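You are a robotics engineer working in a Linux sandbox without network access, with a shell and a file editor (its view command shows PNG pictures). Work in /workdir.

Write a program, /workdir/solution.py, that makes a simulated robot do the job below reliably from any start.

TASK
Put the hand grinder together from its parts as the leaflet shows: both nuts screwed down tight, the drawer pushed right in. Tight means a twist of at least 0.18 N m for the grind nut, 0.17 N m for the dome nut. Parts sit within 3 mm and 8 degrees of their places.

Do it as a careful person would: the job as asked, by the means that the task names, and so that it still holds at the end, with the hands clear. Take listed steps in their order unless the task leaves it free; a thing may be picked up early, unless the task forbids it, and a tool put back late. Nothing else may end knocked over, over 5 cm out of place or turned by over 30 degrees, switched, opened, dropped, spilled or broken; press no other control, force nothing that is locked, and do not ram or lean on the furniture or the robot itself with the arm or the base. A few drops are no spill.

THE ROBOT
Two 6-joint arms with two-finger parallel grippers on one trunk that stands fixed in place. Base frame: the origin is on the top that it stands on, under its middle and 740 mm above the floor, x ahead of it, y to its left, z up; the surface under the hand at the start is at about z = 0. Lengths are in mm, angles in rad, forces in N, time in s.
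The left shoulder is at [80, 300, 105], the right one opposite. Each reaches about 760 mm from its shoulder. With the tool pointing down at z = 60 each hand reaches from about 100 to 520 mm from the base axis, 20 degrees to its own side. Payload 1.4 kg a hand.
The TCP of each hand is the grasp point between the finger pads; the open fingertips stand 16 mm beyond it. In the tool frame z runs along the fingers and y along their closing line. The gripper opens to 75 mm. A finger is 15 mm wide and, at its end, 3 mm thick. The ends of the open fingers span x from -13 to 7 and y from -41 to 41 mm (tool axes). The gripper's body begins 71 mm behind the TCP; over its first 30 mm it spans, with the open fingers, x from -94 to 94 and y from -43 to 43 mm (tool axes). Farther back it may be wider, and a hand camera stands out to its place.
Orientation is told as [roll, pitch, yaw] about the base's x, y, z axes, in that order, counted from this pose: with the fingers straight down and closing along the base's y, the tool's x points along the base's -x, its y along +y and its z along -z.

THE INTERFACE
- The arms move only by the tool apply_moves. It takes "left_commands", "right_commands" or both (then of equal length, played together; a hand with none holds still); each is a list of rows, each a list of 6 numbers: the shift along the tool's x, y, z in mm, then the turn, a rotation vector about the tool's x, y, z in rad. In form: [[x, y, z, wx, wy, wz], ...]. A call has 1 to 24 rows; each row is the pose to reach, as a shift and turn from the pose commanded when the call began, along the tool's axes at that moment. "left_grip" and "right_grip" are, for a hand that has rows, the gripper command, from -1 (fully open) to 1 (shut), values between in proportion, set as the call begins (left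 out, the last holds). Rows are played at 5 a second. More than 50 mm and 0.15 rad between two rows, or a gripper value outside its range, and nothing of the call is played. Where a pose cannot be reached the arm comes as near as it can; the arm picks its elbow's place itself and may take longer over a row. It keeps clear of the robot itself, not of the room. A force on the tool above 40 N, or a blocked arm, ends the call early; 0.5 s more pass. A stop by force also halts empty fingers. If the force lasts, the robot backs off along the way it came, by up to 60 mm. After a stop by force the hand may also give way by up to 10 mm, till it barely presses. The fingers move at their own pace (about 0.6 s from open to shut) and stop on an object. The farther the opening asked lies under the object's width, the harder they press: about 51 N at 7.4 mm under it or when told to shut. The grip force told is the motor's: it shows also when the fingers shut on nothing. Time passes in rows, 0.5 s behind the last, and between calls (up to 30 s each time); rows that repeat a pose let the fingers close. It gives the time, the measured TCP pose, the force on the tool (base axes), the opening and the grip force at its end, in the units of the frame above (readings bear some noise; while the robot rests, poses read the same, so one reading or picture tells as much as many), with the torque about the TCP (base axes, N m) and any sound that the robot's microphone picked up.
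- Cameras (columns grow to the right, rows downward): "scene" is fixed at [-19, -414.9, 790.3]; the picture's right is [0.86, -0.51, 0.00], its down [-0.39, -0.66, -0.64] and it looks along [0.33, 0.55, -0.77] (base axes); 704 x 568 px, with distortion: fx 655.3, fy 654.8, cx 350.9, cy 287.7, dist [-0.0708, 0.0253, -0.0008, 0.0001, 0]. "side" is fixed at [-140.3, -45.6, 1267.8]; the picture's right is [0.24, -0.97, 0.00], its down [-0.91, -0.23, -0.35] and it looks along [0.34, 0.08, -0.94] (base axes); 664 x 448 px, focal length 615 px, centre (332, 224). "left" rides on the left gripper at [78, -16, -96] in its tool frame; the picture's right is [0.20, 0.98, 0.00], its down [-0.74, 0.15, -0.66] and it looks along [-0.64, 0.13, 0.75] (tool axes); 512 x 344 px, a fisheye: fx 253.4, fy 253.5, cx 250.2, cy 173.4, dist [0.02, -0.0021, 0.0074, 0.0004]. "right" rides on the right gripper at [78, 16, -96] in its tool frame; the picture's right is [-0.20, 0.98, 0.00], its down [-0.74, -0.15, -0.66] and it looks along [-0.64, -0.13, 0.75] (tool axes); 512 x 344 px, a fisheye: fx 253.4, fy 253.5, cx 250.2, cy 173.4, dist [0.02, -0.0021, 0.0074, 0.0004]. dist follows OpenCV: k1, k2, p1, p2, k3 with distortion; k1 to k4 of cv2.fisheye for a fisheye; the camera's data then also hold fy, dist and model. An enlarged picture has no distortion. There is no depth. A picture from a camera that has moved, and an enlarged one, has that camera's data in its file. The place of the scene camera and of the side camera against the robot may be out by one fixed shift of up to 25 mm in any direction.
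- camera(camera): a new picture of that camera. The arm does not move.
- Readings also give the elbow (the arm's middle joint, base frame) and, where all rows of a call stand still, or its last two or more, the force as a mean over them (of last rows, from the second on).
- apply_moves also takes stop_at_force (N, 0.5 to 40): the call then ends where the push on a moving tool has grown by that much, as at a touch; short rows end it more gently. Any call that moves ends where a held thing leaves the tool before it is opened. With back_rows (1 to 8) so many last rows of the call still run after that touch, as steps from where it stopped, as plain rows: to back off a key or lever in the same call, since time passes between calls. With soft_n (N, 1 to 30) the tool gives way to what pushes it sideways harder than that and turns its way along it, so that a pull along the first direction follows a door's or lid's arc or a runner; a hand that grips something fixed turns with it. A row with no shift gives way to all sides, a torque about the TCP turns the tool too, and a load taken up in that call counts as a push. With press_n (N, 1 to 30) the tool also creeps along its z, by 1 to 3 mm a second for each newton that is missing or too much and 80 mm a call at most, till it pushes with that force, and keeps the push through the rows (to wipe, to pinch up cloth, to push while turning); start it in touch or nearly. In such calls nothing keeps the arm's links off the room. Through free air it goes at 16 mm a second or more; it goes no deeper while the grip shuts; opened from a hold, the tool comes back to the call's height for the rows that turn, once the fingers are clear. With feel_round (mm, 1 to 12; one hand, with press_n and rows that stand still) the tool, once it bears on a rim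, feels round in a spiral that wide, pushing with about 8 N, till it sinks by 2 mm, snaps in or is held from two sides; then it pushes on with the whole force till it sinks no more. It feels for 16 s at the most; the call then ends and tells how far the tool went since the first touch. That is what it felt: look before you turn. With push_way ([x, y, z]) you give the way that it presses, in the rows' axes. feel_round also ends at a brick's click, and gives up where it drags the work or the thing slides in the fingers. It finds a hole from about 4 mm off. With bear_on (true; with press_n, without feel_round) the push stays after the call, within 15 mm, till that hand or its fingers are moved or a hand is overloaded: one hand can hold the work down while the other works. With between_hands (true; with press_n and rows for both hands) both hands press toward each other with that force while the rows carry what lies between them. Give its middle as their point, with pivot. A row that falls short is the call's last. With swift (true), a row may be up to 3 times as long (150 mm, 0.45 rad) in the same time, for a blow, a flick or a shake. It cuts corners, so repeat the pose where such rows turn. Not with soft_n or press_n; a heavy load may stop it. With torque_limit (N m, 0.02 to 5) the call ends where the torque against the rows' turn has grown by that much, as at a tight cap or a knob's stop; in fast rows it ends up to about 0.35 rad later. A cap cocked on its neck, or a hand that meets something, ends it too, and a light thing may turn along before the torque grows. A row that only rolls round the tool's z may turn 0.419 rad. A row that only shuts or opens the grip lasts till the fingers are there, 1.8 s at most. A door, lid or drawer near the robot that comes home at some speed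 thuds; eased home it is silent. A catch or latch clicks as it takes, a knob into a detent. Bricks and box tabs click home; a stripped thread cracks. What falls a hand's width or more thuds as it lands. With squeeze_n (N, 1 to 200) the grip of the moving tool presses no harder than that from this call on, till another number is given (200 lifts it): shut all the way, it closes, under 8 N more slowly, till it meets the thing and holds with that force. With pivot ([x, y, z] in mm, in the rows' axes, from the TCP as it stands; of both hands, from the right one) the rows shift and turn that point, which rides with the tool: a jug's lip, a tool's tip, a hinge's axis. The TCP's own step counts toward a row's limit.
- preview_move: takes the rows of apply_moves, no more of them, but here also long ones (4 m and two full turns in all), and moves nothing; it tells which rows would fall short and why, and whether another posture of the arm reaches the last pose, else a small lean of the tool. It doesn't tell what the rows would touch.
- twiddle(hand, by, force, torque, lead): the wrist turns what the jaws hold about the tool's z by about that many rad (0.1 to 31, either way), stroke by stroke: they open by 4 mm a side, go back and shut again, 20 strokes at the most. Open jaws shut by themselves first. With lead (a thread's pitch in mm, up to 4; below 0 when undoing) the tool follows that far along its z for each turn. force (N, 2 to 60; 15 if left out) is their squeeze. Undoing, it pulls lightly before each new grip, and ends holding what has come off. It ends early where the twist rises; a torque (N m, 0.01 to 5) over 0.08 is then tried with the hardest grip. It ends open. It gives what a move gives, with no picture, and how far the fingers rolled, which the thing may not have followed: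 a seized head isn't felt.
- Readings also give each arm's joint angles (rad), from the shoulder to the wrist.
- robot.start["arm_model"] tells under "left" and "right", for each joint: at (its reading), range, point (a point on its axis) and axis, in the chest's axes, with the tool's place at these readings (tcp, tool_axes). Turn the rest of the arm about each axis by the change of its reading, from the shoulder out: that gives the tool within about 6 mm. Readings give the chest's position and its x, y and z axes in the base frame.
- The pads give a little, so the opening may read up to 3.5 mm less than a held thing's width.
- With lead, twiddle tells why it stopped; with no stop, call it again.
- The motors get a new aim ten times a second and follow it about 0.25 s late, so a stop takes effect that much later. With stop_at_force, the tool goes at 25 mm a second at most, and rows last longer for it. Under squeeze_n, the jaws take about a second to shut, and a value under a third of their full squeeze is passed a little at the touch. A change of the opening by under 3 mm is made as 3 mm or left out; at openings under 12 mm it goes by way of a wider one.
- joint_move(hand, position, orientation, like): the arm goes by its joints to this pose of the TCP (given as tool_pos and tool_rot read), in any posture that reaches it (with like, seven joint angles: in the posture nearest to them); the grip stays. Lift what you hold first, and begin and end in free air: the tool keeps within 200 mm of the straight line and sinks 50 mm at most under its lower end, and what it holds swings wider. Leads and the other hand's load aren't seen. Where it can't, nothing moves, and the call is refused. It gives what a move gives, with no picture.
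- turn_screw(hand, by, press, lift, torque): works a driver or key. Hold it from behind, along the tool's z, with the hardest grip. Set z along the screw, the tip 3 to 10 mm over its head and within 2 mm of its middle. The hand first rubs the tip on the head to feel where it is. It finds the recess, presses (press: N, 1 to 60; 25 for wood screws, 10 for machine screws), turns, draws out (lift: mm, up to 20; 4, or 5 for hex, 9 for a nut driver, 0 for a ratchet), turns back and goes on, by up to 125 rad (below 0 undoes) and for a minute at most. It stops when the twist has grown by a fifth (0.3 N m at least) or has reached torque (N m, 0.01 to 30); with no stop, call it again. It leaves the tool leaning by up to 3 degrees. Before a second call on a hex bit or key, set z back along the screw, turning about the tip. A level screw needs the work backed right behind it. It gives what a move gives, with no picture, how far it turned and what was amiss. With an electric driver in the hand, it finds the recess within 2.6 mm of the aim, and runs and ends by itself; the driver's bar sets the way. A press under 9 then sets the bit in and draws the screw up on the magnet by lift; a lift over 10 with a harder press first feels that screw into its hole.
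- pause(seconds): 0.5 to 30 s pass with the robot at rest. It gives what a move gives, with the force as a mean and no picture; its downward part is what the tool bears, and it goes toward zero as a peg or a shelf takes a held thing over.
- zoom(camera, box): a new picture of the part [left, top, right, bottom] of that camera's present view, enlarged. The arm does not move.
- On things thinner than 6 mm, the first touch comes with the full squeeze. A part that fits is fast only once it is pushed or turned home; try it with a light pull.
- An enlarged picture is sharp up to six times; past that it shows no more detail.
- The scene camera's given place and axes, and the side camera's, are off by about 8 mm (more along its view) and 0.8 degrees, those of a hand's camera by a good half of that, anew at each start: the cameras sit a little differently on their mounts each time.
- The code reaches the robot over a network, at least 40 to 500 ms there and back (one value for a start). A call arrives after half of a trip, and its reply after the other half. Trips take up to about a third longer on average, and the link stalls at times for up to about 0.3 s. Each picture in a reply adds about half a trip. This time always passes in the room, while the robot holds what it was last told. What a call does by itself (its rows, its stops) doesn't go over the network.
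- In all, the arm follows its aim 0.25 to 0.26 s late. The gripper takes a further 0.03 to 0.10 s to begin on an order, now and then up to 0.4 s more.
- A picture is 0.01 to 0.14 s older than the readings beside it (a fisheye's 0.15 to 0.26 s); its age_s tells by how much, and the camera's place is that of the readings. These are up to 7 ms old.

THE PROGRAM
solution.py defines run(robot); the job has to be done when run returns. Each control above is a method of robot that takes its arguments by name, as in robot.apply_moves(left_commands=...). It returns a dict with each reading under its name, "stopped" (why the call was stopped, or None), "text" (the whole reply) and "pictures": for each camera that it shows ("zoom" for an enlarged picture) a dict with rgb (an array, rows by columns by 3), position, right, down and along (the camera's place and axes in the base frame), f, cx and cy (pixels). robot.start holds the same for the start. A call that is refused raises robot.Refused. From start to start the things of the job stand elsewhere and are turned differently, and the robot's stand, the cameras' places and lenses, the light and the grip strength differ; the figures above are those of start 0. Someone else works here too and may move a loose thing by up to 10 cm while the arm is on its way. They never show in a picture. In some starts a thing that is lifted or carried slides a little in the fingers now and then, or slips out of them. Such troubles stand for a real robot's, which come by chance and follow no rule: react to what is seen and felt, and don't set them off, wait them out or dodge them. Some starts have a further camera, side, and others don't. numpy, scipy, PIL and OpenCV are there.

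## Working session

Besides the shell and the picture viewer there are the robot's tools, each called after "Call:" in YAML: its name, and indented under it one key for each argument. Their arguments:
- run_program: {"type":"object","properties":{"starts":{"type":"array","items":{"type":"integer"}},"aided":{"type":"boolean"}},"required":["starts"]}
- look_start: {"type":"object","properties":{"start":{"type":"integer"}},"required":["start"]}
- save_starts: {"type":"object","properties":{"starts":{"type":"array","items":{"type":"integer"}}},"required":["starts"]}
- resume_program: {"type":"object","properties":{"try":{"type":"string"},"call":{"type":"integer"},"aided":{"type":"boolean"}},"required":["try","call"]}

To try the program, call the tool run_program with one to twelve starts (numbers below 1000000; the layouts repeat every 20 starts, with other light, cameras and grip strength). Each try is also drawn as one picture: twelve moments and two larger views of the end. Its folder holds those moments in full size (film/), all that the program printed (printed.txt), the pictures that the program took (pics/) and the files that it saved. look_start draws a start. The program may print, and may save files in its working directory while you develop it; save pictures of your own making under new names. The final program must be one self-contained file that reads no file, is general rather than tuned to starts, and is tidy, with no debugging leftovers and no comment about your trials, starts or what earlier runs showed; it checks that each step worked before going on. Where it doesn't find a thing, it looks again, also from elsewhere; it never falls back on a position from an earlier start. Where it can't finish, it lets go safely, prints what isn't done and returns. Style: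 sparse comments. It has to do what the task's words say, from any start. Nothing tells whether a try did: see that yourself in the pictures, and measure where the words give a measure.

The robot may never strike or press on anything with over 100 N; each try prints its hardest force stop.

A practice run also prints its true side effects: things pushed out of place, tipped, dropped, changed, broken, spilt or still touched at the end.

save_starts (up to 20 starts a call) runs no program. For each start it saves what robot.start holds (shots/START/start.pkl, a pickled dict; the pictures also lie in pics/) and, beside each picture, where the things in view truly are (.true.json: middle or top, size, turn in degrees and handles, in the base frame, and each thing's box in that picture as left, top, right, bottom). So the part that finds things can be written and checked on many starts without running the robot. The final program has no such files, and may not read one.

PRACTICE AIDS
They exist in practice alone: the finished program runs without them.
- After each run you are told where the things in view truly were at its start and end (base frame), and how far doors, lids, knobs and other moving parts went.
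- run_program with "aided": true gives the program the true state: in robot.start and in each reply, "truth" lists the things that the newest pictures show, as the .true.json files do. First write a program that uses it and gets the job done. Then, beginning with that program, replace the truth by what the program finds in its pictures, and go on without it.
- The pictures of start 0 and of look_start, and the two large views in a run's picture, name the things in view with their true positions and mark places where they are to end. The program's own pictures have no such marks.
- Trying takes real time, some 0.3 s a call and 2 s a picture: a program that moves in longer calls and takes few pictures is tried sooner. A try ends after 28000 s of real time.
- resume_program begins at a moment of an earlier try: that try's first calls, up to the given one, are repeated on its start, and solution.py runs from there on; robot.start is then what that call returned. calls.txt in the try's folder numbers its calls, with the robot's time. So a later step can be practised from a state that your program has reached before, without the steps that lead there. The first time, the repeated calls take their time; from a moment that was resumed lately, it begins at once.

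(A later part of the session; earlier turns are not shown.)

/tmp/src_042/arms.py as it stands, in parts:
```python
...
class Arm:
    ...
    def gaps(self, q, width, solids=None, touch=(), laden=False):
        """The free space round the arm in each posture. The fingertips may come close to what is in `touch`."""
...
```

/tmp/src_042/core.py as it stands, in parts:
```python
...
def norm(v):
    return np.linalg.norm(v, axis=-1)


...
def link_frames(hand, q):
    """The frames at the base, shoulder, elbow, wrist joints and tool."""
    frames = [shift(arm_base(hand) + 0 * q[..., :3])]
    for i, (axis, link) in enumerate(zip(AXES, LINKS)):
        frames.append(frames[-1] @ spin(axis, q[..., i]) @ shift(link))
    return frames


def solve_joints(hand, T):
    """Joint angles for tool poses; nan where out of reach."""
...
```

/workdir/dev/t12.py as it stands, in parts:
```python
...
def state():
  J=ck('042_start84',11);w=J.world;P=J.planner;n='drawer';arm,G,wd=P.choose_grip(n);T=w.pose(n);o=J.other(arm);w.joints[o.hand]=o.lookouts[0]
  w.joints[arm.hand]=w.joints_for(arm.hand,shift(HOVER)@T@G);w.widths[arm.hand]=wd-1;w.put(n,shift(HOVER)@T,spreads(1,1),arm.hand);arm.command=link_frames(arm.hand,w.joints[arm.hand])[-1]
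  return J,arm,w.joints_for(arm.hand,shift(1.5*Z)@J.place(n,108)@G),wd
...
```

```bash
cd /workdir && cat src/world.py src/shapes.py
```

```text
from vision import *

# ---------------------------------------------------------------- what is known

DEG = np.pi / 180
FOUND = .42
LEVEL = np.array([1, 1, 0, 0, 0, 1])


class Trouble(Exception):
    """A step could not be done."""


def spreads(mm, degrees):
    return np.r_[np.broadcast_to(mm, 3), np.broadcast_to(degrees, 3) * DEG]


def twist(step, centre=np.zeros(3)):
    return nudge(SAME, centre, step)


class World:
    """The places of things and the errors of arms and cameras, kept in one Kalman filter."""

    WANDER = spreads(1, .25)
    surprise, log = 0., []  # dev

    def scores(self):  # dev
        text, self.log[:] = "<" + " ".join(self.log[-16:]) + ">", []  # dev
        return text  # dev

    def __init__(self, robot):
        self.robot, self.lenses = robot, robot.start["pictures"]
        self.state, self.doubt, self.slots = np.zeros(0), np.zeros((0, 0)), {}
        self.shapes = {name: Shape(pieces) for name, pieces in PIECES.items()}
        self.anchors, self.holders, self.joints, self.widths, self.mounts = {}, {}, {}, {}, {}
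        for name, picture in self.lenses.items():
            self.mounts[name] = camera_pose(picture)
        for hand in SIDES:
            self.mounts[hand] = inv(read_tool(robot.start, hand)) @ self.mounts[hand]
        self.reset_errors()
        self.note(robot.start)

    def reset_errors(self):
        for name in self.lenses:
            self.reset((name, "camera"), spreads(3, .5) if name in SIDES else spreads(18, .7))
        for hand in SIDES:
            self.reset((hand, "joints"), np.array([1, 1, 1.2, 2.8, 1.6, 1.6]) * DEG)
            self.reset((hand, "base"), spreads([9, 6, 6], [.5, 1, .1]))
            self.reset((hand, "tool"), spreads(2, .3))
            self.reset((hand, "wander"), self.WANDER)

    def reset(self, key, spread):
        if key not in self.slots:
            self.slots[key] = np.arange(6) + len(self.state)
            self.state, self.doubt = np.pad(self.state, (0, 6)), np.pad(self.doubt, (0, 6))
        i = self.slots[key]
        self.state[i] = self.doubt[i] = self.doubt[:, i] = 0
        self.doubt[i, i] = spread**2

    def loosen(self, key, spread):
        self.doubt[self.slots[key], self.slots[key]] += spread**2

    def value(self, key):
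        return self.state[self.slots[key]]

    def put(self, name, T, spread, holder=None):
        self.anchors[name], self.holders[name] = inv(self.carrier(holder)) @ T, holder
        self.reset(name, spread)

    def forget(self, name):
        self.anchors.pop(name, None)

    def note(self, reply):
        self.reply = reply
        for hand in SIDES:
            self.widths[hand] = reply[hand + "_width"]
            self.note_tool(hand, read_tool(reply, hand))

    def note_tool(self, hand, reading):
        """A hand's unexplained error is forgotten as it moves."""
        q = solve_joints(hand, reading)
        if np.isnan(q).any():
            raise Trouble(f"the {hand} arm is stretched out")
        kept = np.exp(-max(norm(q - self.joints.get(hand, q)) - .004, 0) / .6)
        i = self.slots[hand, "wander"]
        self.state[i] *= kept
        self.doubt[i] *= kept
        self.doubt[:, i] *= kept
        self.loosen((hand, "wander"), self.WANDER * np.sqrt(1 - kept**2))
        self.joints[hand] = q

    def arm_errors(self, hand):
        return twist(self.value((hand, "base")), arm_base(hand)), twist(self.value((hand, "tool")) + self.value((hand, "wander")))

    def frames(self, hand, q):
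        base, tool = self.arm_errors(hand)
        frames = [base @ frame for frame in link_frames(hand, q + self.value((hand, "joints")))]
        return frames[:-1] + [frames[-1] @ tool]

    def joints_for(self, hand, T):
        base, tool = self.arm_errors(hand)
        return solve_joints(hand, inv(base) @ T @ inv(tool)) - self.value((hand, "joints"))

    def tool(self, hand):
        return self.frames(hand, self.joints[hand])[-1]

    def camera(self, name):
        T = self.mounts[name] @ twist(self.value((name, "camera")))
        return self.tool(name) @ T if name in SIDES else T

    def carrier(self, holder):
        return self.tool(holder) if holder in SIDES else self.pose(holder) if holder else SAME

    def pose(self, name):
        T = self.carrier(self.holders[name]) @ self.anchors[name]
        return nudge(T, apply(T, self.shapes[name].middle), self.value(name))

    def middle(self, name):
        return apply(self.pose(name), self.shapes[name].middle)

    def pieces(self, name, T):
        return [piece.moved(T) for piece in self.shapes[name].pieces]

    def solids(self, without=()):
        """All that stands about, by name, as pieces in the base frame."""
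        found = {hand: arm_pieces(hand, self.frames(hand, self.joints[hand]), self.widths[hand]) for hand in SIDES}
        found.update({name: self.pieces(name, self.pose(name)) for name in self.anchors}, trunk=[TRUNK])
        return {name: pieces for name, pieces in found.items() if name not in without}

    def screen(self, camera, without=()):
        """A test of which points the camera cannot see."""
        solids = self.solids({"board", *without})
        if camera in solids:
            solids[camera].pop()
        if "fingers" in without:
            del solids[self.holders["fingers"]][:2]
        pieces = sum(solids.values(), [])
        return lambda points, eye: screened(pieces, points, eye)

    def picture(self, camera, target=None, reach=None):
        """A new picture, enlarged on a target if one is given; None if that is out of view."""
        if target is None:
            picture = self.robot.camera(camera=camera)["pictures"][camera]
        else:
            lens, c = self.lenses[camera], apply(inv(self.camera(camera)), target)
            size, uv = np.array(lens["rgb"].shape[1::-1]), to_pixels(lens, c)
            half = max(lens["f"] * np.arctan(1.15 * reach / norm(c)), size[1] / 10)
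            box = np.clip([uv - half, uv + half], 0, size).astype(int)
            if c[2] < 0 or (box[1] - box[0]).min() < half:
                return None
            picture = self.robot.zoom(camera=camera, box=box.ravel().tolist())["pictures"]["zoom"]
        if camera in SIDES:
            self.note_tool(camera, camera_pose(picture) @ inv(self.mounts[camera]))
        return picture

    def sensitivity(self, viewer, name):
        """How a thing seems to move, from a camera or another thing, with each entry of the state."""
        frame = self.camera if viewer in self.mounts else self.pose
        T, middle, placed = self.pose(name), self.shapes[name].middle, frame(viewer)
        J = np.zeros((6, len(self.state)))
        for key, slot in self.slots.items():
            if key in (name, viewer, self.holders[name]) or key[0] in (viewer, self.holders[name]):
                for i in slot:
                    self.state[i] += 1e-4
                    J[:, i] = step_between(T, placed @ inv(frame(viewer)) @ self.pose(name), middle) / 1e-4
                    self.state[i] -= 1e-4
        return J

    def leeway(self, viewer, name):
        J = self.sensitivity(viewer, name)
        return J @ self.doubt @ J.T

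    def uncertainty(self, name, viewer):
        return np.sqrt(np.linalg.eigvalsh(self.leeway(viewer, name)[:3, :3])[-1])

    def absorb(self, J, news, noise):
        gain = self.doubt @ J.T @ np.linalg.inv(J @ self.doubt @ J.T + noise)
        self.state += gain @ news
        self.doubt -= gain @ J @ self.doubt
        self.doubt = (self.doubt + self.doubt.T) / 2

    def update(self, camera, name, T, information, focus, breadth, whole):
        """Take in that a camera saw a thing, or a part of it, at T. False if that is not to be believed."""
        J, shape = self.sensitivity(camera, name), self.shapes[name]
        sight = focus - self.camera(camera)[:3, 3]
        noise = np.diag(spreads(.1 + norm(sight) / 2000, .1 + 12 / shape.radius) ** 2)
        noise[:3, :3] += np.outer(sight, sight) * (.004 + .15 / breadth) ** 2
        noise += np.linalg.inv(information + np.diag(spreads(100, 300) ** -2))
        news = step_between(self.pose(name), T, shape.middle)

        def surprise():
            return news @ np.linalg.solve(J @ self.doubt @ J.T + noise, news)

        self.surprise = surprise()  # dev
        self.log[-1] += "!%d" % self.surprise * bool(self.surprise > 15)  # dev
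        if surprise() > 30:
            if name in PARTS and whole and camera in SIDES and self.holders[name] in (None, "body", camera):
                self.loosen(name, np.abs(news) * (LEVEL if name == "body" else 1))
            elif name in ("body", "board"):
                self.loosen((camera, "wander" if camera in SIDES else "camera"), spreads(norm(news[:3]) / 2, .3))
        if surprise() > 40:
            say("rejected", camera, name, news, self.surprise)
            return False
        self.absorb(J, news, noise)
        return True

    def beyond_board(self, points):
        return (np.abs(apply(inv(self.pose("board")), points)[..., :2]) - BOARD[:2]).max(-1)

    def drop(self, name, T, margin=-2):
        """How far a thing at T is above the board or the table."""
        points = apply(T, self.shapes[name].start)
        return (points[:, 2] - BOARD[2] * (self.beyond_board(points) < margin)).min()

    def laid(self, name, T):
        return shift(-Z * self.drop(name, T)) @ T

    def rest(self, name):
        """Take in that a thing lies on something, and lies flat, as far as it seems to."""
        T, slot = self.pose(name), self.slots[name]
        turn = np.cross(T[:3, 2], Z * np.sign(T[2, 2]))
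        flat = norm(turn) < min(7 * DEG, 3.5 / self.shapes[name].radius + 2 * DEG)
        level = nudge(T, self.middle(name), np.r_[0, 0, 0, turn * flat])
        near, far = sorted((self.drop(name, level, margin) for margin in (-8, 5)), key=abs)
        slack = 3 * np.sqrt(self.doubt[slot[2], slot[2]]) + 1
        rows = np.flatnonzero([0, 0, abs(near) < slack and (abs(far - near) < 1 or abs(far) > slack), flat, flat])
        noise = np.diag(spreads(.4 if flat else 1.5, .2)[rows] ** 2)
        self.absorb(np.eye(len(self.state))[slot[rows]], np.r_[0, 0, -near, turn][rows], noise)

    def measure(self, camera, picture, name, focus=None, reach=None, least=FOUND):
        """Fit a thing near where it is expected and take the result in. Gives the fit's score."""
        if picture is None:
            return 0.
        shape, prior, leeway = self.shapes[name], self.pose(name), self.leeway(camera, name)
        placed, screen = self.camera(camera), self.screen(camera, [name])
        span = 3 * np.sqrt(np.linalg.eigvalsh(leeway[:3, :3])[-1]) + 2
        doubt = 3 * leeway + np.diag(spreads(1, 1) ** 2)
        focus, reach, whole = apply(prior, shape.middle) if focus is None else focus, reach or shape.radius, focus is None
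        view = View(picture, placed, focus, reach + span, 160, screen)
        vague = min(reach, shape.radius) * np.sqrt(np.trace(leeway[3:, 3:])) * view.scale > 1.5
        steps = [np.zeros(6), *np.random.default_rng(0).multivariate_normal(np.zeros(6), 2 * leeway, 30 * vague)]
        guesses = sorted((view.match(shape, nudge(prior, self.middle(name), step), span) for step in steps), key=first)
        T = max((view.fit(shape, T, prior, doubt, (3, 1.5)) for _, T in guesses[-4:]), key=first)[1]
        size = int(np.clip(2.2 * reach * picture["f"] / norm(focus - placed[:3, 3]), 120, 240 + 2 * reach))
        view = View(picture, placed, apply(T @ inv(prior), focus), 1.1 * reach + 1, min(size, 440), screen)
        score, T, information = view.fit(shape, T, prior, doubt)
        trace(camera, name, view, shape, T, score)
        self.log.append(name[0] + "%02d" % (100 * score))  # dev
        if score < least:
            return score
        breadth = np.sqrt(2 * np.linalg.eigvalsh(np.cov(view.samples(shape, T)[1].T))[0] + 1) / view.scale
        return score * self.update(camera, name, T, information, focus, breadth, whole)

    def look(self, camera, name, least=FOUND):
        """Measure a thing in a picture of its own."""
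        picture = self.picture(camera, self.middle(name), self.shapes[name].radius + 3 * self.uncertainty(name, camera) + 3)
        return self.measure(camera, picture, name, least=least)

    def measure_fingers(self, camera, picture, hand):
        """Tie a camera to the fingers that its picture shows."""
        self.shapes["fingers"] = shape = Shape(finger_pieces(self.widths[hand], FINGER[1:]))
        shape.span[shape.start[:, 2] < -46] = 0
        self.put("fingers", self.tool(hand), spreads(.1, .05) if camera == hand else spreads(.5, 1), hand)
        score = self.measure(camera, picture, "fingers")
        self.forget("fingers")
        return score
from core import *

# ---------------------------------------------------------------- shapes


class Piece:
    """A simple solid: a grid of surface points, an inside test and a hull (frame, half sizes, radius)."""

    def moved(self, T):
        twin = copy.copy(self)
        twin.back, twin.grid, twin.hull = self.back @ inv(T), apply(T, self.grid), (T @ self.hull[0], self.hull[1])
        return twin


class Turned(Piece):
    """A solid of revolution from its (radius, height) outline."""

    def __init__(self, outline, frame=SAME):
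        outline = np.array(outline, float)
        self.back, self.low = inv(frame), outline[:, 1].min() - 1
        cells = np.round((outline - [0, self.low]) * 4).astype(np.int32)
        raster = np.zeros((cells[:, 1].max() + 6, cells[:, 0].max() + 6), np.uint8)
        self.raster = cv2.erode(cv2.fillPoly(raster, [cells], 1), np.ones((3, 3), np.uint8))
        around = np.arange(48) * 2 * np.pi / 48
        r, z = outline.T[:, :, None]
        self.grid = apply(frame, np.dstack([r * np.cos(around), r * np.sin(around), z + 0 * around]))
        self.hull = frame @ shift(Z * (z.max() + z.min()) / 2), np.array([0, 0, np.ptp(z) / 2, r.max()])

    def holds(self, points):
        p = apply(self.back, points)
        col = np.minimum(norm(p[..., :2]) * 4 + .5, self.raster.shape[1] - 1).astype(int)
        row = np.clip((p[..., 2] - self.low) * 4 + .5, 0, self.raster.shape[0] - 1).astype(int)
        return self.raster[row, col] > 0


class Loft(Piece):
    """A solid through rectangles (x0, x1, y0, y1, z) of rising z."""

    def __init__(self, rows, frame=SAME):
        self.rows, self.back = np.array(rows, float), inv(frame)
        grid = self.rows[:, [[1, 3, 4], [0, 3, 4], [0, 2, 4], [1, 2, 4]]]
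        self.grid = apply(frame, np.vstack([0 * grid[:1] + grid[0].mean(0), grid, 0 * grid[:1] + grid[-1].mean(0)]))
        low, high = grid.min((0, 1)), grid.max((0, 1))
        self.hull = frame @ shift((low + high) / 2), np.r_[(high - low) / 2, 0]

    def holds(self, points):
        x, y, z = np.moveaxis(apply(self.back, points), -1, 0)
        levels = self.rows[:, 4]
        x0, x1, y0, y1 = (np.interp(z, levels, side) if np.ptp(side) else side[0] for side in self.rows.T[:4])
        return (x > x0 + .3) & (x < x1 - .3) & (y > y0 + .3) & (y < y1 - .3) & (z > levels[0] + .3) & (z < levels[-1] - .3)


def block(x0, x1, y0, y1, z0, z1, frame=SAME):
    return Loft([(x0, x1, y0, y1, z0), (x0, x1, y0, y1, z1)], frame)


def tube(bore, radius, z0, z1, inner=.8, outer=.8):
    return Turned([(bore + inner, z0), (radius - outer, z0), (radius, z0 + outer), (radius, z1 - outer),
                   (radius - outer, z1), (bore + inner, z1), (bore, z1 - inner), (bore, z0 + inner)])


def grid_edges(v):
    """Rows of start, end and the normals of the two faces that meet there."""
    beside, above = np.roll(v, -1, 1), np.roll(v, -1, 0)
    normal = unit(np.cross(np.roll(above, -1, 1) - v, above - beside))
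    rings = np.dstack([v, beside, normal, np.roll(normal, 1, 0)])
    sides = np.dstack([v, above, normal, np.roll(normal, 1, 1)])
    e = np.vstack([rings.reshape(-1, 12), sides.reshape(-1, 12)])
    bent = np.abs(e[:, 6:9] - e[:, 9:]).max(1) > 1e-4
    return e[bent & (norm(e[:, :3] - e[:, 3:6]) > .05) & (norm(e[:, 6:9]) > .5) & (norm(e[:, 9:]) > .5)]


class Shape:
    def __init__(self, pieces):
        self.pieces = pieces
        edges = np.vstack([grid_edges(piece.grid) for piece in pieces])
        count = np.ceil(norm(edges[:, 3:6] - edges[:, :3]) / 5).astype(int)
        index = np.concatenate([np.arange(n) for n in count])[:, None]
        edges = np.repeat(edges, count, 0)
        self.span = (edges[:, 3:6] - edges[:, :3]) / np.repeat(count, count)[:, None]
        self.start = edges[:, :3] + index * self.span
        self.faces = edges[:, 6:].reshape(-1, 2, 3)
        self.sharp = self.faces.prod(1).sum(1) < .8
        self.middle = (self.start.min(0) + self.start.max(0)) / 2
        self.radius = norm(self.start - self.middle).max()


def screened(pieces, points, eye):
    """Which points lie behind any of the pieces, seen from the eye."""
    hidden = np.zeros(len(points), bool)
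    if not len(points):
        return hidden
    ray, frames, sizes = unit(eye - points), *(np.array(column) for column in zip(*(piece.hull for piece in pieces)))
    half = (sizes[:, :3] + sizes[:, 3:] * [1, 1, 0])[:, None]
    p, d = (points - frames[:, None, :3, 3]) @ frames[:, :3, :3], ray @ frames[:, :3, :3] + 1e-9
    a, b = (-half - p) / d, (half - p) / d
    near, far = np.maximum(np.minimum(a, b).max(2), .6), np.minimum(np.maximum(a, b).min(2), norm(eye - points))
    for k in np.flatnonzero((near < far).any(1)):
        i = np.flatnonzero((near[k] < far[k]) & ~hidden)
        depth = near[k, i, None] + (far - near)[k, i, None] * np.linspace(.01, .99, 20)
        hidden[i] = pieces[k].holds(points[i, None] + ray[i, None] * depth[..., None]).any(1)
    return hidden


SHAFT_TOP = 166
BOARD = np.array([250, 140, 10])
BODY = [
    block(-63, 63, -56, 63, 3, 14), block(-52, -30.3, -52, 52, 13.9, 50.1), block(30.3, 52, -52, 52, 13.9, 50.1),
    block(-52, 52, 42, 52, 13.9, 50.1), block(-56.7, 56.7, -52, 56.7, 50, 63.5), block(-40, 40, -40, 40, 0, 4),
    Turned([(22.5, 63.4), (29, 63.4), (29, 70.5), (27.8, 71.7), (23.7, 71.7), (22.5, 70.5)]),
    Turned([(0, 60), (3.9, 60), (3.9, SHAFT_TOP - 1), (2.9, SHAFT_TOP), (0, SHAFT_TOP)]),
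    *(Turned([(0, 62.5), (3, 62.5), (3, 64.1), (0, 64.6)], shift((x, y, 0))) for x in (-44, 44) for y in (-42.3, 42.3))]
DRAWER_FRONT = block(-36, 36, -7.2, 0, 0, 40.3)
PIECES = {
    "body": BODY,
    "cone burr": [Turned([(5.27, 0), (14.2, 0), (14.4, 10.2), (9.1, 22), (5.27, 22), (4.27, 21), (4.27, 1)])],
    "ring burr": [tube(15.1, 21.75, 0, 20, 1.2, 1.1)],
    "hopper": [
        Turned([(23.7, 0), (28.3, 0), (28.3, 12.1), (32.1, 15.5), (43.6, 37.8), (43.6, 38.2), (40.5, 38.2), (23.7, 15.5)]),
        block(-40, 40, -4.83, 4.83, 32.45, 36.65), tube(5.3, 10, 30.6, 52, .7, .9)],
    "grind nut": [tube(4.27, 14.8, 0, 10, .85, .85)],
    "lock ring": [tube(4.33, 10, 0, 10)],
    "crank": [
        tube(4.07, 11.4, 0, 11.8, .6), block(9, 91.5, -5.8, 5.8, .57, 3.3),
        Turned([(0, 3), (5, 3), (6.8, 12), (11.56, 21.7), (11.9, 28.5), (10.8, 32.1), (5, 35.5), (0, 36)], shift(X * 84))],
    "dome nut": [Turned([
        (5, 0), (11.1, 0), (11.85, .8), (11.85, 12.3),
        *((11.2 * np.cos(a), 11.7 + 8.3 * np.sin(a)) for a in np.linspace(0, np.pi / 2, 8)), (0, 13), (4.2, 13), (4.2, .8)])],
    "drawer": [
        block(-29.1, -25.6, 0, 88.4, 0, 32.9), block(25.6, 29.1, 0, 88.4, 0, 32.9), block(-29.1, 29.1, 84.9, 88.4, 0, 32.9),
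        block(-29.1, 29.1, 0, 88.4, 0, 4), DRAWER_FRONT,
        Turned([(0, 0), (4, 0), (4, 11.8), (8.7, 12.9), (8.7, 19.9), (7.7, 21), (0, 21)], shift((0, -7.2, 21.5)) @ spin(X, np.pi / 2))],
    "board": [block(-BOARD[0], BOARD[0], -BOARD[1], BOARD[1], 0, BOARD[2])],
    "leaflet": [block(-210, 210, 0, 3, 0, 297, spin(X, -.47))],
}
PARTS = list(PIECES)[:-2]
TRUNK = Turned([(0, 0), (55, 0), (55, 60), (30, 60), (30, 500), (0, 500)])
TURRET = Turned([(0, 0), (46, 0), (46, 140), (0, 140)])
# a finger's cross-sections: x0, x1, inner and outer face beyond the opening, z
FINGER = np.array([(-62, 7.8, 3.2, 28, -63), (-59.8, 7.6, 3.2, 22.7, -47.3), (-28, 7.3, .8, 7.45, -10.6), (-4.6, 7, 0, 2.8, 16)])


def finger_pieces(width, sections=FINGER):
    return [Loft([(x0, x1, *sorted(side * (width / 2 + np.array(faces))), z) for x0, x1, *faces, z in sections]) for side in (-1, 1)]


def arm_pieces(hand, frames, width):
    tool, aside = frames[6], -16 * SIDES[hand]
    return [piece.moved(tool) for piece in finger_pieces(width)] + [
        block(-94, 15, -60, 60, -101, -70, tool), block(-80, -8, -38, 38, -166, -100, tool),
        block(-38, 38, -45, 45, -74, 38, frames[4]), block(-35, 35, -38, 38, -245, 35, frames[3]),
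        block(-35, 100, -45, 45, -290, -200, frames[3]), block(-42, 42, -42, 42, -300, 0, frames[2]),
        TURRET.moved(frames[0]), block(-38, 38, -102, 102, 0, 12, frames[0]),
        block(15, 100, aside - 22, aside + 22, -120, -78, tool)]


def hand_balls(hand, width):
    """Rows of x, y, z, radius that cover the hand, the fingers first."""
    balls = []
    for z, count in ((14.6, 2), (6, 3), (-10, 3), (-29, 3), (-47, 3), (-60, 3)):
        x0, x1, inner, outer = (np.interp(z, FINGER[:, 4], column) for column in FINGER.T[:4])
        r = (outer - inner) / 2
        balls += [(x, side * (width / 2 + inner + r), z, r) for x in np.linspace(x0 + r, x1 - r, count) for side in (-1, 1)]
    balls += [(x, y, -88, 19) for x in (-77, -52, -27, -2) for y in (-42, -14, 14, 42)]
    balls += [(x, -.2 * x * SIDES[hand], -100, r) for x, r in ((25, 16), (50, 16), (80, 26))]
    return np.array(balls + [(-44, 0, -130, 42), (-44, 0, -166, 42)])


def hull_distance(points, frame, size):
    """Signed distance to a box or upright cylinder: half sizes and radius."""
    d = np.abs((points - frame[:3, 3]) @ frame[:3, :3]) - size[:3]
    flat = norm(np.maximum(d[..., :2], 0)) + np.minimum(d[..., :2].max(-1), 0) - size[3]
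    return np.hypot(np.maximum(flat, 0), np.maximum(d[..., 2], 0)) + np.minimum(np.maximum(flat, d[..., 2]), 0)


def rod_distance(points, a, b):
    along = (b - a)[..., None, :]
    p = points - a[..., None, :]
    return norm(p - along * np.clip((p * along).sum(-1) / (along**2).sum(-1), 0, 1)[..., None])
```

```bash
cd /workdir && cat dev/stub; cat dev/live.py; cat build.py; cat dev/t12.py; cat dev/t11.py; cat dev/ed.py; cat dev/rp.py
```

```text
#!/bin/bash
# dev/stub [RUN N [STOP]] : point solution.py at the dev wrapper
a="";[ -n "$1" ] && [ "$1" != - ] && a=",'/workdir/$(ls -d runs/$1*)/ck$2.pkl'";[ -n "$3" ] && a="$a,stop=$3"
printf "import sys;sys.path.insert(0,'/workdir/dev')\nimport live\ndef run(robot): live.quiet(robot$a)\n" > /workdir/solution.py
# dev wrapper: traces, checkpoints after each step, resume from a checkpoint
import os;os.environ['OMP_NUM_THREADS']=os.environ['OPENBLAS_NUM_THREADS']='1'
from aided import *
import job,core,traceback
cv2.setNumThreads(1)
class Count:
    def __init__(s,r,n=0): s.r=r;s.n=n;s.start=r.start;s.Refused=r.Refused
    def __getattr__(s,k):
        def f(**a): s.n+=1;return getattr(s.r,k)(**a)
        return f
def run(robot,resume=None,stop=None):
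    R=Count(robot);ims=[];os.makedirs('tr',exist_ok=True);sheet=[0]
    def flush():
        if ims: mont(ims,'tr/%02d.jpg'%sheet[0],8);sheet[0]+=1;ims.clear()
    def hook(c,n,view,shape,T,score):
        ims.append(label(draw(view,[(shape,T)],170),'%d %s %s %.2f'%(R.n,c[:2],n[:5],score)))
        if len(ims)==32: flush()
    core.TRACES[:]=[hook];moves=[];play=job.Arm.play
    def logged(a,*x,**k):
        r=play(a,*x,**k);moves.append((R.n,a.hand,core.solve_joints(a.hand,a.command),{k[len(a.hand)+1:]:v for k,v in a.world.reply.items() if k.startswith(a.hand)}));return r
    job.Arm.play=logged
    if resume:
        J,R.n,k0=pickle.load(open(resume,'rb'));J.world.robot=R;J.world.shapes.update({n:Shape(p) for n,p in PIECES.items()})
        steps=list(J.steps());J.steps=lambda:steps[k0:];J.survey.begin=lambda:True
    else: J=job.Job(R);k0=0
    k=[k0];retry=J.retry
    def again(step,*a,**kw):
        if step.__name__ in('begin','<lambda>'): return retry(step,*a,**kw)
        saved={x:J.__dict__.pop(x) for x in('retry','steps') if x in J.__dict__};J.survey.__dict__.pop('begin',0);J.world.robot=None
        ov,J.survey.overviews=J.survey.overviews,{};L=J.world.lenses;J.world.lenses={c:{**p,'rgb':np.zeros(p['rgb'].shape[:2]+(0,))} for c,p in L.items()};sh,J.world.shapes=J.world.shapes,{}
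        J.world.reply={x:v for x,v in J.world.reply.items() if x!='pictures'}
        pickle.dump((J,R.n,k[0]),open('ck%d.pkl'%k[0],'wb'));J.__dict__.update(saved);J.world.robot=R;J.survey.overviews=ov;J.world.lenses=L;J.world.shapes=sh
        print('#### step',k[0],step.__name__,a,'call',R.n,'cpu',round(time.process_time()),flush=True)
        if k[0]==stop: raise KeyboardInterrupt
        k[0]+=1;return retry(step,*a,**kw)
    J.retry=again
    try: J.run()
    except KeyboardInterrupt: pass
    finally: flush();pickle.dump(moves,open('moves.pkl','wb'))
def quiet(robot,*a,**k):
    with open('log.txt','w') as f,contextlib.redirect_stdout(f):
        try: run(robot,*a,**k)
        except Exception: traceback.print_exc(file=f)
    L=open('log.txt').read().split('\n');print('\n'.join(list(dict.fromkeys(l[:70] for l in L if l.startswith(('Trying','Stopped','Trace'))))[:5]+[l[:70] for l in L[-2:] if not l.startswith('Stopped')]))
"""Joins src/*.py into one solution.py without the debugging aids."""
import ast,re,sys
out=[]
for m in 'core shapes vision world arms survey planner job'.split():
    s=open(f'/workdir/src/{m}.py').read();L=s.split('\n');cut=set()
    for n in ast.walk(ast.parse(s)):
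        call=lambda n:isinstance(n,ast.Expr) and isinstance(n.value,ast.Call) and getattr(n.value.func,'id','') in('say','trace')
        if call(n) or (isinstance(n,ast.If) and not n.orelse and all(map(call,n.body))) or (isinstance(n,ast.FunctionDef) and n.name in('say','trace')) or (isinstance(n,ast.ImportFrom) and n.names[0].name=='*'):
            cut|=set(range(n.lineno-1,n.end_lineno))
    L=[l for i,l in enumerate(L) if i not in cut and not l.endswith('# dev') and not l.startswith('TRACES')]
    out.append('\n'.join(L).strip('\n'))
s=re.sub(r'\n{4,}','\n\n\n','\n\n\n'.join(out))+'\n';ast.parse(s)
assert not re.search(r'(?<![.a-z])(say|trace|TRACES)\b',s)
open(sys.argv[1] if sys.argv[1:] else '/workdir/solution.py','w').write(s);print(s.count('\n'),'lines')
from rp import *
np.set_printoptions(precision=2,suppress=True,linewidth=170)
def state():
  J=ck('042_start84',11);w=J.world;P=J.planner;n='drawer';arm,G,wd=P.choose_grip(n);T=w.pose(n);o=J.other(arm);w.joints[o.hand]=o.lookouts[0]
  w.joints[arm.hand]=w.joints_for(arm.hand,shift(HOVER)@T@G);w.widths[arm.hand]=wd-1;w.put(n,shift(HOVER)@T,spreads(1,1),arm.hand);arm.command=link_frames(arm.hand,w.joints[arm.hand])[-1]
  return J,arm,w.joints_for(arm.hand,shift(1.5*Z)@J.place(n,108)@G),wd
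if __name__=='__main__':
  J,arm,q,wd=state();w=J.world;Q=np.array([w.joints[arm.hand],q]);print(Q);sol=w.solids(['drawer'])
  for k in sol: print(k,arm.gaps(np.linspace(*Q,12),wd,{k:sol[k]},laden=True).round())
  print(w.frames(arm.hand,np.linspace(*Q,12))[-1][:,:3,3].T.round())
from rp import *
np.set_printoptions(precision=2,suppress=True,linewidth=170)
J=ck('042_start89',6);w=J.world;P=J.planner;n='lock ring';T=w.pose(n)
g=grips_on(n);s=P.surroundings(n)
lab=[(p[2],d,int(t)) for p,d,t in itertools.product(FITS[n].contacts,(3,6),np.arange(-180,180,10))]+['face']
for skew in (.2,.4,.6):
  R=[];t0=time.time()
  for k,axis in enumerate([*spin(Z,circle(8))[:,:3,0],Z,-Z]):
    sk=nudge(SAME,w.shapes[n].middle,np.r_[0,0,0,skew*axis@T[:3,:3]])@g.poses
    for a in J.arms:
      c=P.costs(a,n,T,g._replace(poses=sk),s)
      R+=[(c[i],k,a.hand,lab[i//24],T@sk[i]) for i in np.flatnonzero(c<99) if lab[i//24][:2]!=(10,3)]
  print(skew,len(R),time.time()-t0)
  for c,k,h,l,G in sorted(R,key=first)[:5]: print('   ',round(c,2),k,h,l,'z',G[:3,2],'y',G[:3,1],'true skew',round(G[:3,1]@T[:3,2],2),w.joints_for(h,G))
def sub(f,a,b,n=1):
    f='/workdir/src/'+f+'.py';s=open(f).read();assert s.count(a)==n,(f,a,s.count(a));open(f,'w').write(s.replace(a,b))
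def between(f,a,b,new):
    f='/workdir/src/'+f+'.py';s=open(f).read();i=s.index(a);j=s.index(b,i+1) if b else len(s);open(f,'w').write(s[:i]+new+s[j:])
from aided import *
import job,json,glob
from job import *
def ck(run,k):
    d=glob.glob(f'/workdir/runs/{run}*')[0];J,n,_=pickle.load(open(f'{d}/ck{k}.pkl','rb'));J.world.shapes.update(SH);return J
def pic(run,call):
    d=glob.glob(f'/workdir/runs/{run}*')[0];C=[int(l.split()[0]) for l in open(d+'/calls.txt') if l.split()[3] in('zoom','camera')]
    F=[f for f in sorted(glob.glob(d+'/pics/*.json'),key=lambda f:int(f.split('/')[-1].split('_')[0])) if '/000_' not in f]
    f=F[C.index(call)-len(C)];P=json.load(open(f));P['rgb']=cv2.imread(f[:-4]+'png')[...,::-1].copy();return P
```

```bash
cd /workdir && grep -h "stopped:" runs/0[34]*/log.txt | sed 's/[0-9.]\+/N/g' | cut -c1-200 | sort | uniq -c | sort -rn | head -20; d=$(ls -d runs/042_start80*); grep -n "step 3" -A32 $d/log.txt | cut -c1-220
```

```text
     87 stopped: stopped in row N (left hand): the torque grew by the amount asked; the commanded pose is now the measured one
     16 stopped: t: N
     12 stopped: stopped in row N (right hand): the torque grew by the amount asked; the commanded pose is now the measured one
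      5 stopped: , approached as far as the arm can: row N (row N: the arm would meet the robot's body; short by N mm and N rad)
      4 stopped: stopped in row N (left hand): the held thing left the tool; the commanded pose is now the measured one
      3 stopped: stopped in row N (right hand): the held thing left the tool; the commanded pose is now the measured one
      1 stopped: , approached as far as the arm can: row N (row N: the arm would meet the other arm; short by N mm and N rad)
61:#### step 3 fit ('hopper',) call 126 cpu 94
62-grip hopper left 0.63 0.14 0.63 phi 40.0 tilt 40.0 20
63-inspect hopper 0.48 0.8 True 0.3
64-low look <h79 h74> [ 0.41  0.8  -0.11  0.   -0.   -0.  ]
65-at grip [ 0.38  0.53  0.52 -0.   -0.    0.  ]
66-width 18.3
67-in hand left <h68> [16.06 -0.11 24.65] 2.3
68-body right <b78>
69-body right <b79>
70-rejected right hopper [ 0.04  0.39 -9.37 -0.01 -0.01  0.04] 43.5
71-sight right <f75 b72 h75!43> [ -1.72  -5.72 102.11] 1.73
72-sight left <b57 h72!122> [-1.47 -4.93 92.71] 1.17
73-sight scene <f76 b69 h75> [-1.41 -5.01 92.76] 0.65
74-sight right <f73 b72 h72> [-0.16 -1.48 65.58] 1.06
75-sight left <b66 h73> [-0.29 -1.84 65.78] 0.64
76-stopped: stopped in row 4 (left hand): the held thing left the tool; the commanded pose is now the measured one
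77-Trying again: the hopper is not in the hand
78-Trying again: not found: hopper
79-Trying again: not found: hopper
80-Trying again: not found: hopper
81-Trying again: not found: hopper
82-Trying again: not found: hopper
83-Trying again: not found: hopper
84-Trying again: not found: hopper
85-Trying again: not found: hopper
86-Trying again: not found: hopper
87-Stopped, as it did not work in several tries. Not done: the hopper fitted; the grind nut fitted; the grind nut tightened; the lock ring fitted; room made for the crank; the crank fitted; the dome nut fitted; the dome 
```

```bash
cd /workdir && d=$(ls -d runs/042_start76*); grep -n -B6 -A10 "left the tool\|not in the hand" $d/log.txt | cut -c1-200 | head -70; grep -l "left the tool" runs/*/log.txt
```

```text
82-inspect grind nut 0.97 0.78 True 5.29
83-low look <g78 g66> [-2.3  -0.19 -0.26  0.   -0.   -0.  ]
84-at grip [ 0.14  0.71  0.63  0.   -0.    0.  ]
85-width 29.2
86-in hand right <g75> [ 3.84  0.04 13.74] 1.03
87-body left <b65>
88:stopped: stopped in row 6 (right hand): the held thing left the tool; the commanded pose is now the measured one
89-Trying again: the right arm was stopped on its way
90-found grind nut left 0.89 [291.78  45.72  15.02] 0.02
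91-grip grind nut left 1.45 0.87 1.45 phi 40.0 tilt 40.01 30.0
92-inspect grind nut 0.97 0.81 True 1.38
93-low look <f85 b88 f86 b81 b68 b89 g70 g80 g67> [-1.53 -0.72  0.09 -0.   -0.    0.07]
94-at grip [-0.25  0.93  0.01  0.    0.   -0.  ]
95-width 28.8
96-in hand left <g81> [ 3.37 -0.11 13.84] 0.61
97-body right <b74>
98-body right <b74>
--
240-#### step 11 fit ('drawer',) call 473 cpu 231
241-grip drawer right 1.32 0.24 1.32 phi 40.0 tilt 39.66 58.2
242-inspect drawer 0.44 0.69 True 0.95
243-low look <d69 d65> [-0.87  0.55  0.11  0.01 -0.    0.01]
244-at grip [ 0.18  0.31 -0.92  0.   -0.    0.  ]
245-width 57.6
246:stopped: stopped in row 4 (right hand): the held thing left the tool; the commanded pose is now the measured one
247-in hand right <d30> [ 8.61 -0.   12.58] 0.75
248-in hand left <d30 d26 d49!28> [-0.48  3.59 20.24] 54.17
249-Trying again: there is no place for the drawer
250-found drawer right 0.71 [399.08 -59.17  30.13] 0.12
251-grip drawer right 1.32 0.25 1.32 phi 40.0 tilt 39.89 58.2
252-inspect drawer 0.5 0.69 True 1.46
253-low look <f84 b86 f86 b82 b68 b90 d66 d68 d67> [-1.19  1.42  0.07  0.01 -0.    0.01]
254-at grip [-0.36 -0.12  0.03  0.    0.    0.  ]
255-width 57.6
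256-in hand right <d67> [ 6.66  0.21 10.26] 1.35
runs/037_start48/log.txt
runs/040_start80/log.txt
runs/040_start86/log.txt
runs/040_start90/log.txt
runs/042_start76/log.txt
runs/042_start80/log.txt
```

```bash
cd /workdir && for f in $(grep -l "left the tool" runs/*/log.txt | head -4); do echo == $f; grep -B3 -A4 "left the tool" $f | cut -c1-170; done; grep -l "not in the hand" runs/*/log.txt; grep -h -A3 "left the tool" runs/042_start80*/calls.txt | head
```

```text
== runs/037_start48/log.txt
Trying again: the hopper was not gripped
grip hopper left 1.42 0.51 1.42 phi 40.0 tilt 46.57 20
at grip [ 0.1   0.4  -0.26 -0.   -0.    0.  ]
stopped: stopped in row 2 (left hand): the held thing left the tool; the commanded pose is now the measured one
width 0.0
Trying again: the hopper was not gripped
grip hopper right 1.84 0.95 1.84 phi 50.0 tilt 48.01 20
at grip [-0.13 -0.65  0.05 -0.01  0.    0.  ]
== runs/040_start80/log.txt
body left <b60 b59 b71 b78 b78 b66 b72 h79 d68 c75 r70 d67 l75 c67 g58 b77>
collar 56.7 1.67 [-0.34 -1.85  0.71 -0.01 -0.   -0.01]
lifted 56.7 [-3.32 -2.36  2.05 -0.01  0.05 -0.01] [-0.7, -3.4, -6.1]
stopped: stopped in row 12 (right hand): the held thing left the tool; the commanded pose is now the measured one
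swung 6.5 [-7.08  3.45 22.07 -0.    0.01 -0.87] [-0.9, -0.3, 0.5] [0.1, 0.0, 0.04]
body left <b48!17>
turned 1.57 [-11.26  -6.68  -0.01   0.     0.     0.37] [398.49   9.57  10.  ]
turn costs [1.62]
== runs/040_start86/log.txt
body right <b69 b67!24 b78 b72 b76 b74!32 b68 h78 d61!88 c78 l76 d72 g63 r62 c72 b76>
collar 57.0 -2.19 [ 3.43 -3.67  2.2  -0.01 -0.01 -0.01]
lifted 57.0 [ 2.33 -4.43  4.23 -0.    0.02 -0.01] [3.4, 0.9, -7.4]
stopped: stopped in row 7 (left hand): the held thing left the tool; the commanded pose is now the measured one
swung 5.9 [ -8.7  -21.03  28.99  -0.05   0.04   1.8 ] [-1.2, 0.5, 0.3] [-0.25, 0.01, -0.08]
body right <b52!38>
turned -2.09 [-16.36   6.53   0.02  -0.     0.     0.44] [382.32  33.68  10.05]
turn costs [1.6]
== runs/040_start90/log.txt
body right <b73 b59!36 b85 b73 b76 b71!82 b76 h80 d66 c72 l71 d69 r75 g57 c70 b76>
collar 56.6 1.67 [-2.87 -1.13 -1.79 -0.01  0.01 -0.  ]
lifted 56.6 [-6.32  4.21 -0.39  0.04  0.03 -0.01] [-1.9, -1.8, -9.4]
stopped: stopped in row 24 (left hand): the held thing left the tool; the commanded pose is now the measured one
swung 4.3 [-0.55 -7.65 22.18 -0.02  0.   -0.02] [0.0, 1.2, -0.1] [-0.1, 0.01, 0.0]
body right <b73!25>
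turned 1.57 [-20.27 -12.19  -0.02  -0.     0.    -0.24] [372.23  87.12   9.96]
turn costs [1.38]
runs/042_start80/log.txt
```

```bash
cd /workdir && grep -h "^seat .* burr" runs/042*/log.txt | cut -c1-170; cat dev/lg; cat dev/sm.py
```

```text
seat cone burr ['le', 'sc', 'si'] <c77 c78 c79 c75 c73 c78 c77 c78 c79> [0.22 0.44 0.6  0.  ] 0.75
seat ring burr ['ri', 'sc', 'si'] <r70 r77 r00> [-0.4   1.22  0.58  0.  ] 0.78
seat cone burr ['ri', 'le', 'sc', 'si'] <c77 c78 c71 c76 c77 c78 c77 c77 c77 c79 c72 c73> [-0.05  0.46  1.18  0.  ] 0.45
seat ring burr ['le', 'sc', 'si'] <r78 r77 r76 r78 r77 r77 r78 r77 r76> [-0.64  0.7   0.23  0.  ] 0.79
seat cone burr ['ri', 'le', 'sc', 'si'] <c86 c78 c80 c00 c85 c78 c80 c11 c85 c77 c80 c12 c85 c79 c80 c00> [-0.21  0.44  1.41  0.  ] 0.45
seat ring burr ['ri', 'sc', 'si'] <r79 r69 r00 r79 r69 r00 r79 r69 r00> [-0.2   0.72  0.75  0.  ] 1.7
seat cone burr ['ri', 'le', 'sc', 'si'] <c82 c76 c81 c72 c82 c76 c81 c73 c82 c77 c81 c73> [-0.21  0.53  1.07  0.  ] 0.41
seat ring burr ['ri', 'sc', 'si'] <r71 r79 r65 r70 r79 r62 r71 r78 r64> [-0.05  0.58  0.41  0.  ] 0.59
seat cone burr ['le', 'sc', 'si'] <c75 c00 c76 c75 c00 c75 c79 c00 c75 c79 c00 c76> [0.78 0.53 1.12 0.  ] 1.54
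seat ring burr ['le', 'si'] <r77 r71> [-0.53  0.68  0.49  0.  ] 1.53
seat cone burr ['le', 'sc', 'si'] <c71 c78 c00 c69 c79 c00 c71 c80 c00> [0.21 0.24 0.37 0.  ] 0.72
seat ring burr ['ri', 'sc', 'si'] <r65 r69 r00> [0.14 0.62 0.74 0.  ] 0.77
seat cone burr ['ri', 'le', 'sc', 'si'] <c79 c75 c79 c72 c80 c73 c79 c72 c78 c75 c78 c72 c79 c75 c78 c72> [-0.27  0.56  1.31  0.  ] 0.51
seat ring burr ['ri', 'sc', 'si'] <r69 r82 r63> [-0.35  1.07  1.2   0.  ] 1.32
seat cone burr ['ri', 'le', 'sc', 'si'] <c76 c82 c38 c76 c75 c81 c00 c77 c75 c81 c00 c75 c76 c82 c37 c78> [-0.28  0.23  1.14  0.  ] 0.54
seat ring burr ['ri', 'sc', 'si'] <r65 r00 r75 r66 r00 r75 r66 r00 r75> [0.29 0.77 0.31 0.  ] 1.51
seat cone burr ['ri', 'le', 'sc', 'si'] <c77 c79 c78 c00 c76 c80 c78 c00 c75 c79 c78 c00 c77 c79 c78 c00> [-0.32  0.51  1.53  0.  ] 0.5
seat ring burr ['ri', 'sc', 'si'] <r65 r72 r00 r65 r72 r00 r65 r72 r00> [0.3  0.31 1.18 0.  ] 1.51
seat cone burr ['ri', 'le', 'sc', 'si'] <c82 c81 c82 c74 c82 c78 c81 c74 c81 c78 c81 c73 c82 c80 c82 c74> [-0.35  0.25  1.1   0.  ] 0.51
seat ring burr ['le', 'sc', 'si'] <r76 r83 r00 r76 r83 r00 r76 r83 r00> [0.77 0.02 0.52 0.  ] 1.6
seat cone burr ['ri', 'le', 'sc', 'si'] <c74 c80 c81 c00 c74 c78 c80 c00 c75 c79 c81 c00 c74 c80 c82 c00> [0.13 0.53 1.71 0.  ] 0.52
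seat ring burr ['ri', 'sc'] <r71 r78 r70 r78 r71 r78> [0.18 0.66 0.74 0.  ] 1.13
seat cone burr ['le', 'si'] <c68 c00 c68 c00 c68 c00 c69 c00 c69 c00> [4.21 1.94 2.   0.  ] 2.36
seat cone burr ['ri', 'si'] <c81 c72 c82 c71 c82 c70 c81 c73> [-0.01  0.22  1.67  0.  ] 1.57
seat ring burr ['ri', 'si'] <r79 r65 r79 r65 r79 r65> [-0.01  0.7   1.11  0.  ] 1.55
#!/bin/bash
# dev/lg RUN [FROM_STEP [TO_STEP]]
sed 's/  */ /g; s/\[ /[/g; s/ \]/]/g' /workdir/runs/$1*/log.txt | cut -c1-170 | awk -v a="step ${2:-x} " -v b="step ${3:-99} " 'BEGIN{p=(a=="step x ")} index($0,a){p=1} index($0,b){p=0} p'
# summary of a batch: python3 dev/sm.py 037
import sys,glob,re
for d in sorted(glob.glob(f'/workdir/runs/{sys.argv[1]}*')):
    t=open(d+'/log.txt').read();out=[]
    for st in t.split('#### step ')[1:]:
        k=st.split()[0];L=st.split('\n');c=lambda p:sum(l.startswith(p) for l in L)
        x=''.join(f'{a}{c(p)}' for a,p,n in(('g','grip ',1),('p','peck',1),('T','Trying',0),('x','rejected',0),('s','stroke',0),('u','shove',0)) if c(p)>n)
        if x: out.append(k+':'+x)
    print(d.split('start')[1],*out,'OK' if t.rstrip().endswith('pushed in') and 'Stopped' not in t else 'FAIL@'+k,re.findall(r'cpu (\d+)',t)[-1])
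```

```bash
cd /workdir/dev && python3 t12.py && cat > t13.py <<'E'
from t12 import *
J,arm,goal,width=state();self=arm
def route(seed,slope,cap,n=150,indep=False):
    start = solve_joints(self.hand, self.command)
    ends = self.gaps(np.array([start, goal]), width, laden=True)
    rng = np.random.default_rng(seed)
    detours = [[], [self.lookouts[0]]]
    R=lambda:rng.normal(0, [.2, .3, .25, .25, .2, .3]) * rng.uniform(.2, 1.3) - [0, .15, 0, 0, 0, 0]
    for _ in range(n):
        rise = R()
        detours += [[start + (goal - start) * rng.uniform() + rise], [start + rise, goal + (R() if indep else rise)]]
    paths = [np.array([start, *np.clip(np.reshape(vias, (-1, 6)), LOWEST + .04, HIGHEST - .04), goal]) for vias in detours]
    legs = [norm(np.diff(path, axis=0) * [350, 400, 400, 220, 170, 100]) for path in paths]
    for i in np.argsort([leg.sum() + 20 * len(leg) for leg in legs]):
        done = np.r_[0, np.cumsum(legs[i])]
        marks = np.linspace(0, done[-1], int(done[-1] / 12) + 2)
        q = np.array([np.interp(marks, done, column) for column in paths[i].T]).T
        need = np.minimum(np.minimum(ends[0] - 2 + slope * marks, ends[1] - 2 + slope * marks[::-1]), cap)
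        if not np.isnan(solve_joints(self.hand, link_frames(self.hand, q)[-1])).any():
            if all((self.gaps(q[k], width, laden=True) > need[k]).all() for k in (slice(2, None, 5), slice(None))):
                return round(done[-1]),self.gaps(q[::4],width,laden=True).round()
for slope,cap,ind in((.08,22,0),(.08,22,1),(.04,12,0),(.04,12,1)):
  for seed in range(3):
    t=time.time();print(slope,cap,ind,seed,route(seed,slope,cap,150,ind),round(time.time()-t,1))
E
python3 t13.py
```

```text
grip drawer left 2.15 1.16 2.15 phi 40.0 tilt 39.99 58.2
[[-1.08  0.73  1.04  0.95 -0.54 -0.79]
 [-1.25 -0.12  2.25  0.69 -0.61 -0.98]]
left [53. 57. 60. 61. 61. 60. 58. 54. 48. 41. 33. 24.]
right [12. 20. 32. 47. 61. 60. 58. 54. 48. 41. 33. 24.]
board [43. 47. 50. 51. 51. 50. 48. 44. 38. 31. 23. 14.]
leaflet [53. 57. 60. 61. 61. 60. 58. 54. 48. 41. 33. 24.]
body [ 53.  57.  51.  39.  29.  19.   3.  -7. -12.  -6.   4.  14.]
hopper [53. 57. 53. 47. 39. 32. 18.  6. -2.  4. 18. 24.]
crank [  2.  -3. -11. -14.  -1.  19.  32.  44.  48.  41.  33.  24.]
dome nut [53. 57. 60. 61. 54. 47. 45. 47. 48. 41. 33. 24.]
cone burr [53. 57. 60. 61. 61. 60. 46. 35. 27. 30. 33. 24.]
grind nut [53. 57. 60. 61. 58. 50. 47. 49. 48. 41. 33. 24.]
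lock ring [53. 57. 60. 61. 60. 53. 50. 52. 48. 41. 33. 24.]
ring burr [53. 57. 60. 61. 61. 54. 39. 27. 20. 23. 33. 24.]
trunk [53. 57. 60. 61. 60. 57. 54. 46. 30. 16.  8.  6.]
[[ 352.  338.  324.  310.  295.  281.  268.  254.  241.  229.  217.  206.]
 [-133. -123. -111.  -97.  -82.  -66.  -49.  -31.  -12.    8.   28.   49.]
 [  89.   93.   96.   97.   97.   96.   94.   90.   84.   78.   69.   60.]]
grip drawer left 2.15 1.16 2.15 phi 40.0 tilt 39.99 58.2
0.08 22 0 0 None 3.5
0.08 22 0 1 None 3.4
0.08 22 0 2 None 3.7
0.08 22 1 0 None 3.7
0.08 22 1 1 None 3.7
0.08 22 1 2 None 3.8
0.04 12 0 0 None 3.6
0.04 12 0 1 None 3.8
0.04 12 0 2 None 3.6
0.04 12 1 0 None 3.8
0.04 12 1 1 None 3.8
0.04 12 1 2 (1078, array([ 2.,  5., 20., 12., 25., 40., 47., 56., 65., 57., 49., 44., 42., 43., 47., 53., 59., 55., 42., 24., 19., 12.,  8.])) 3.8
```

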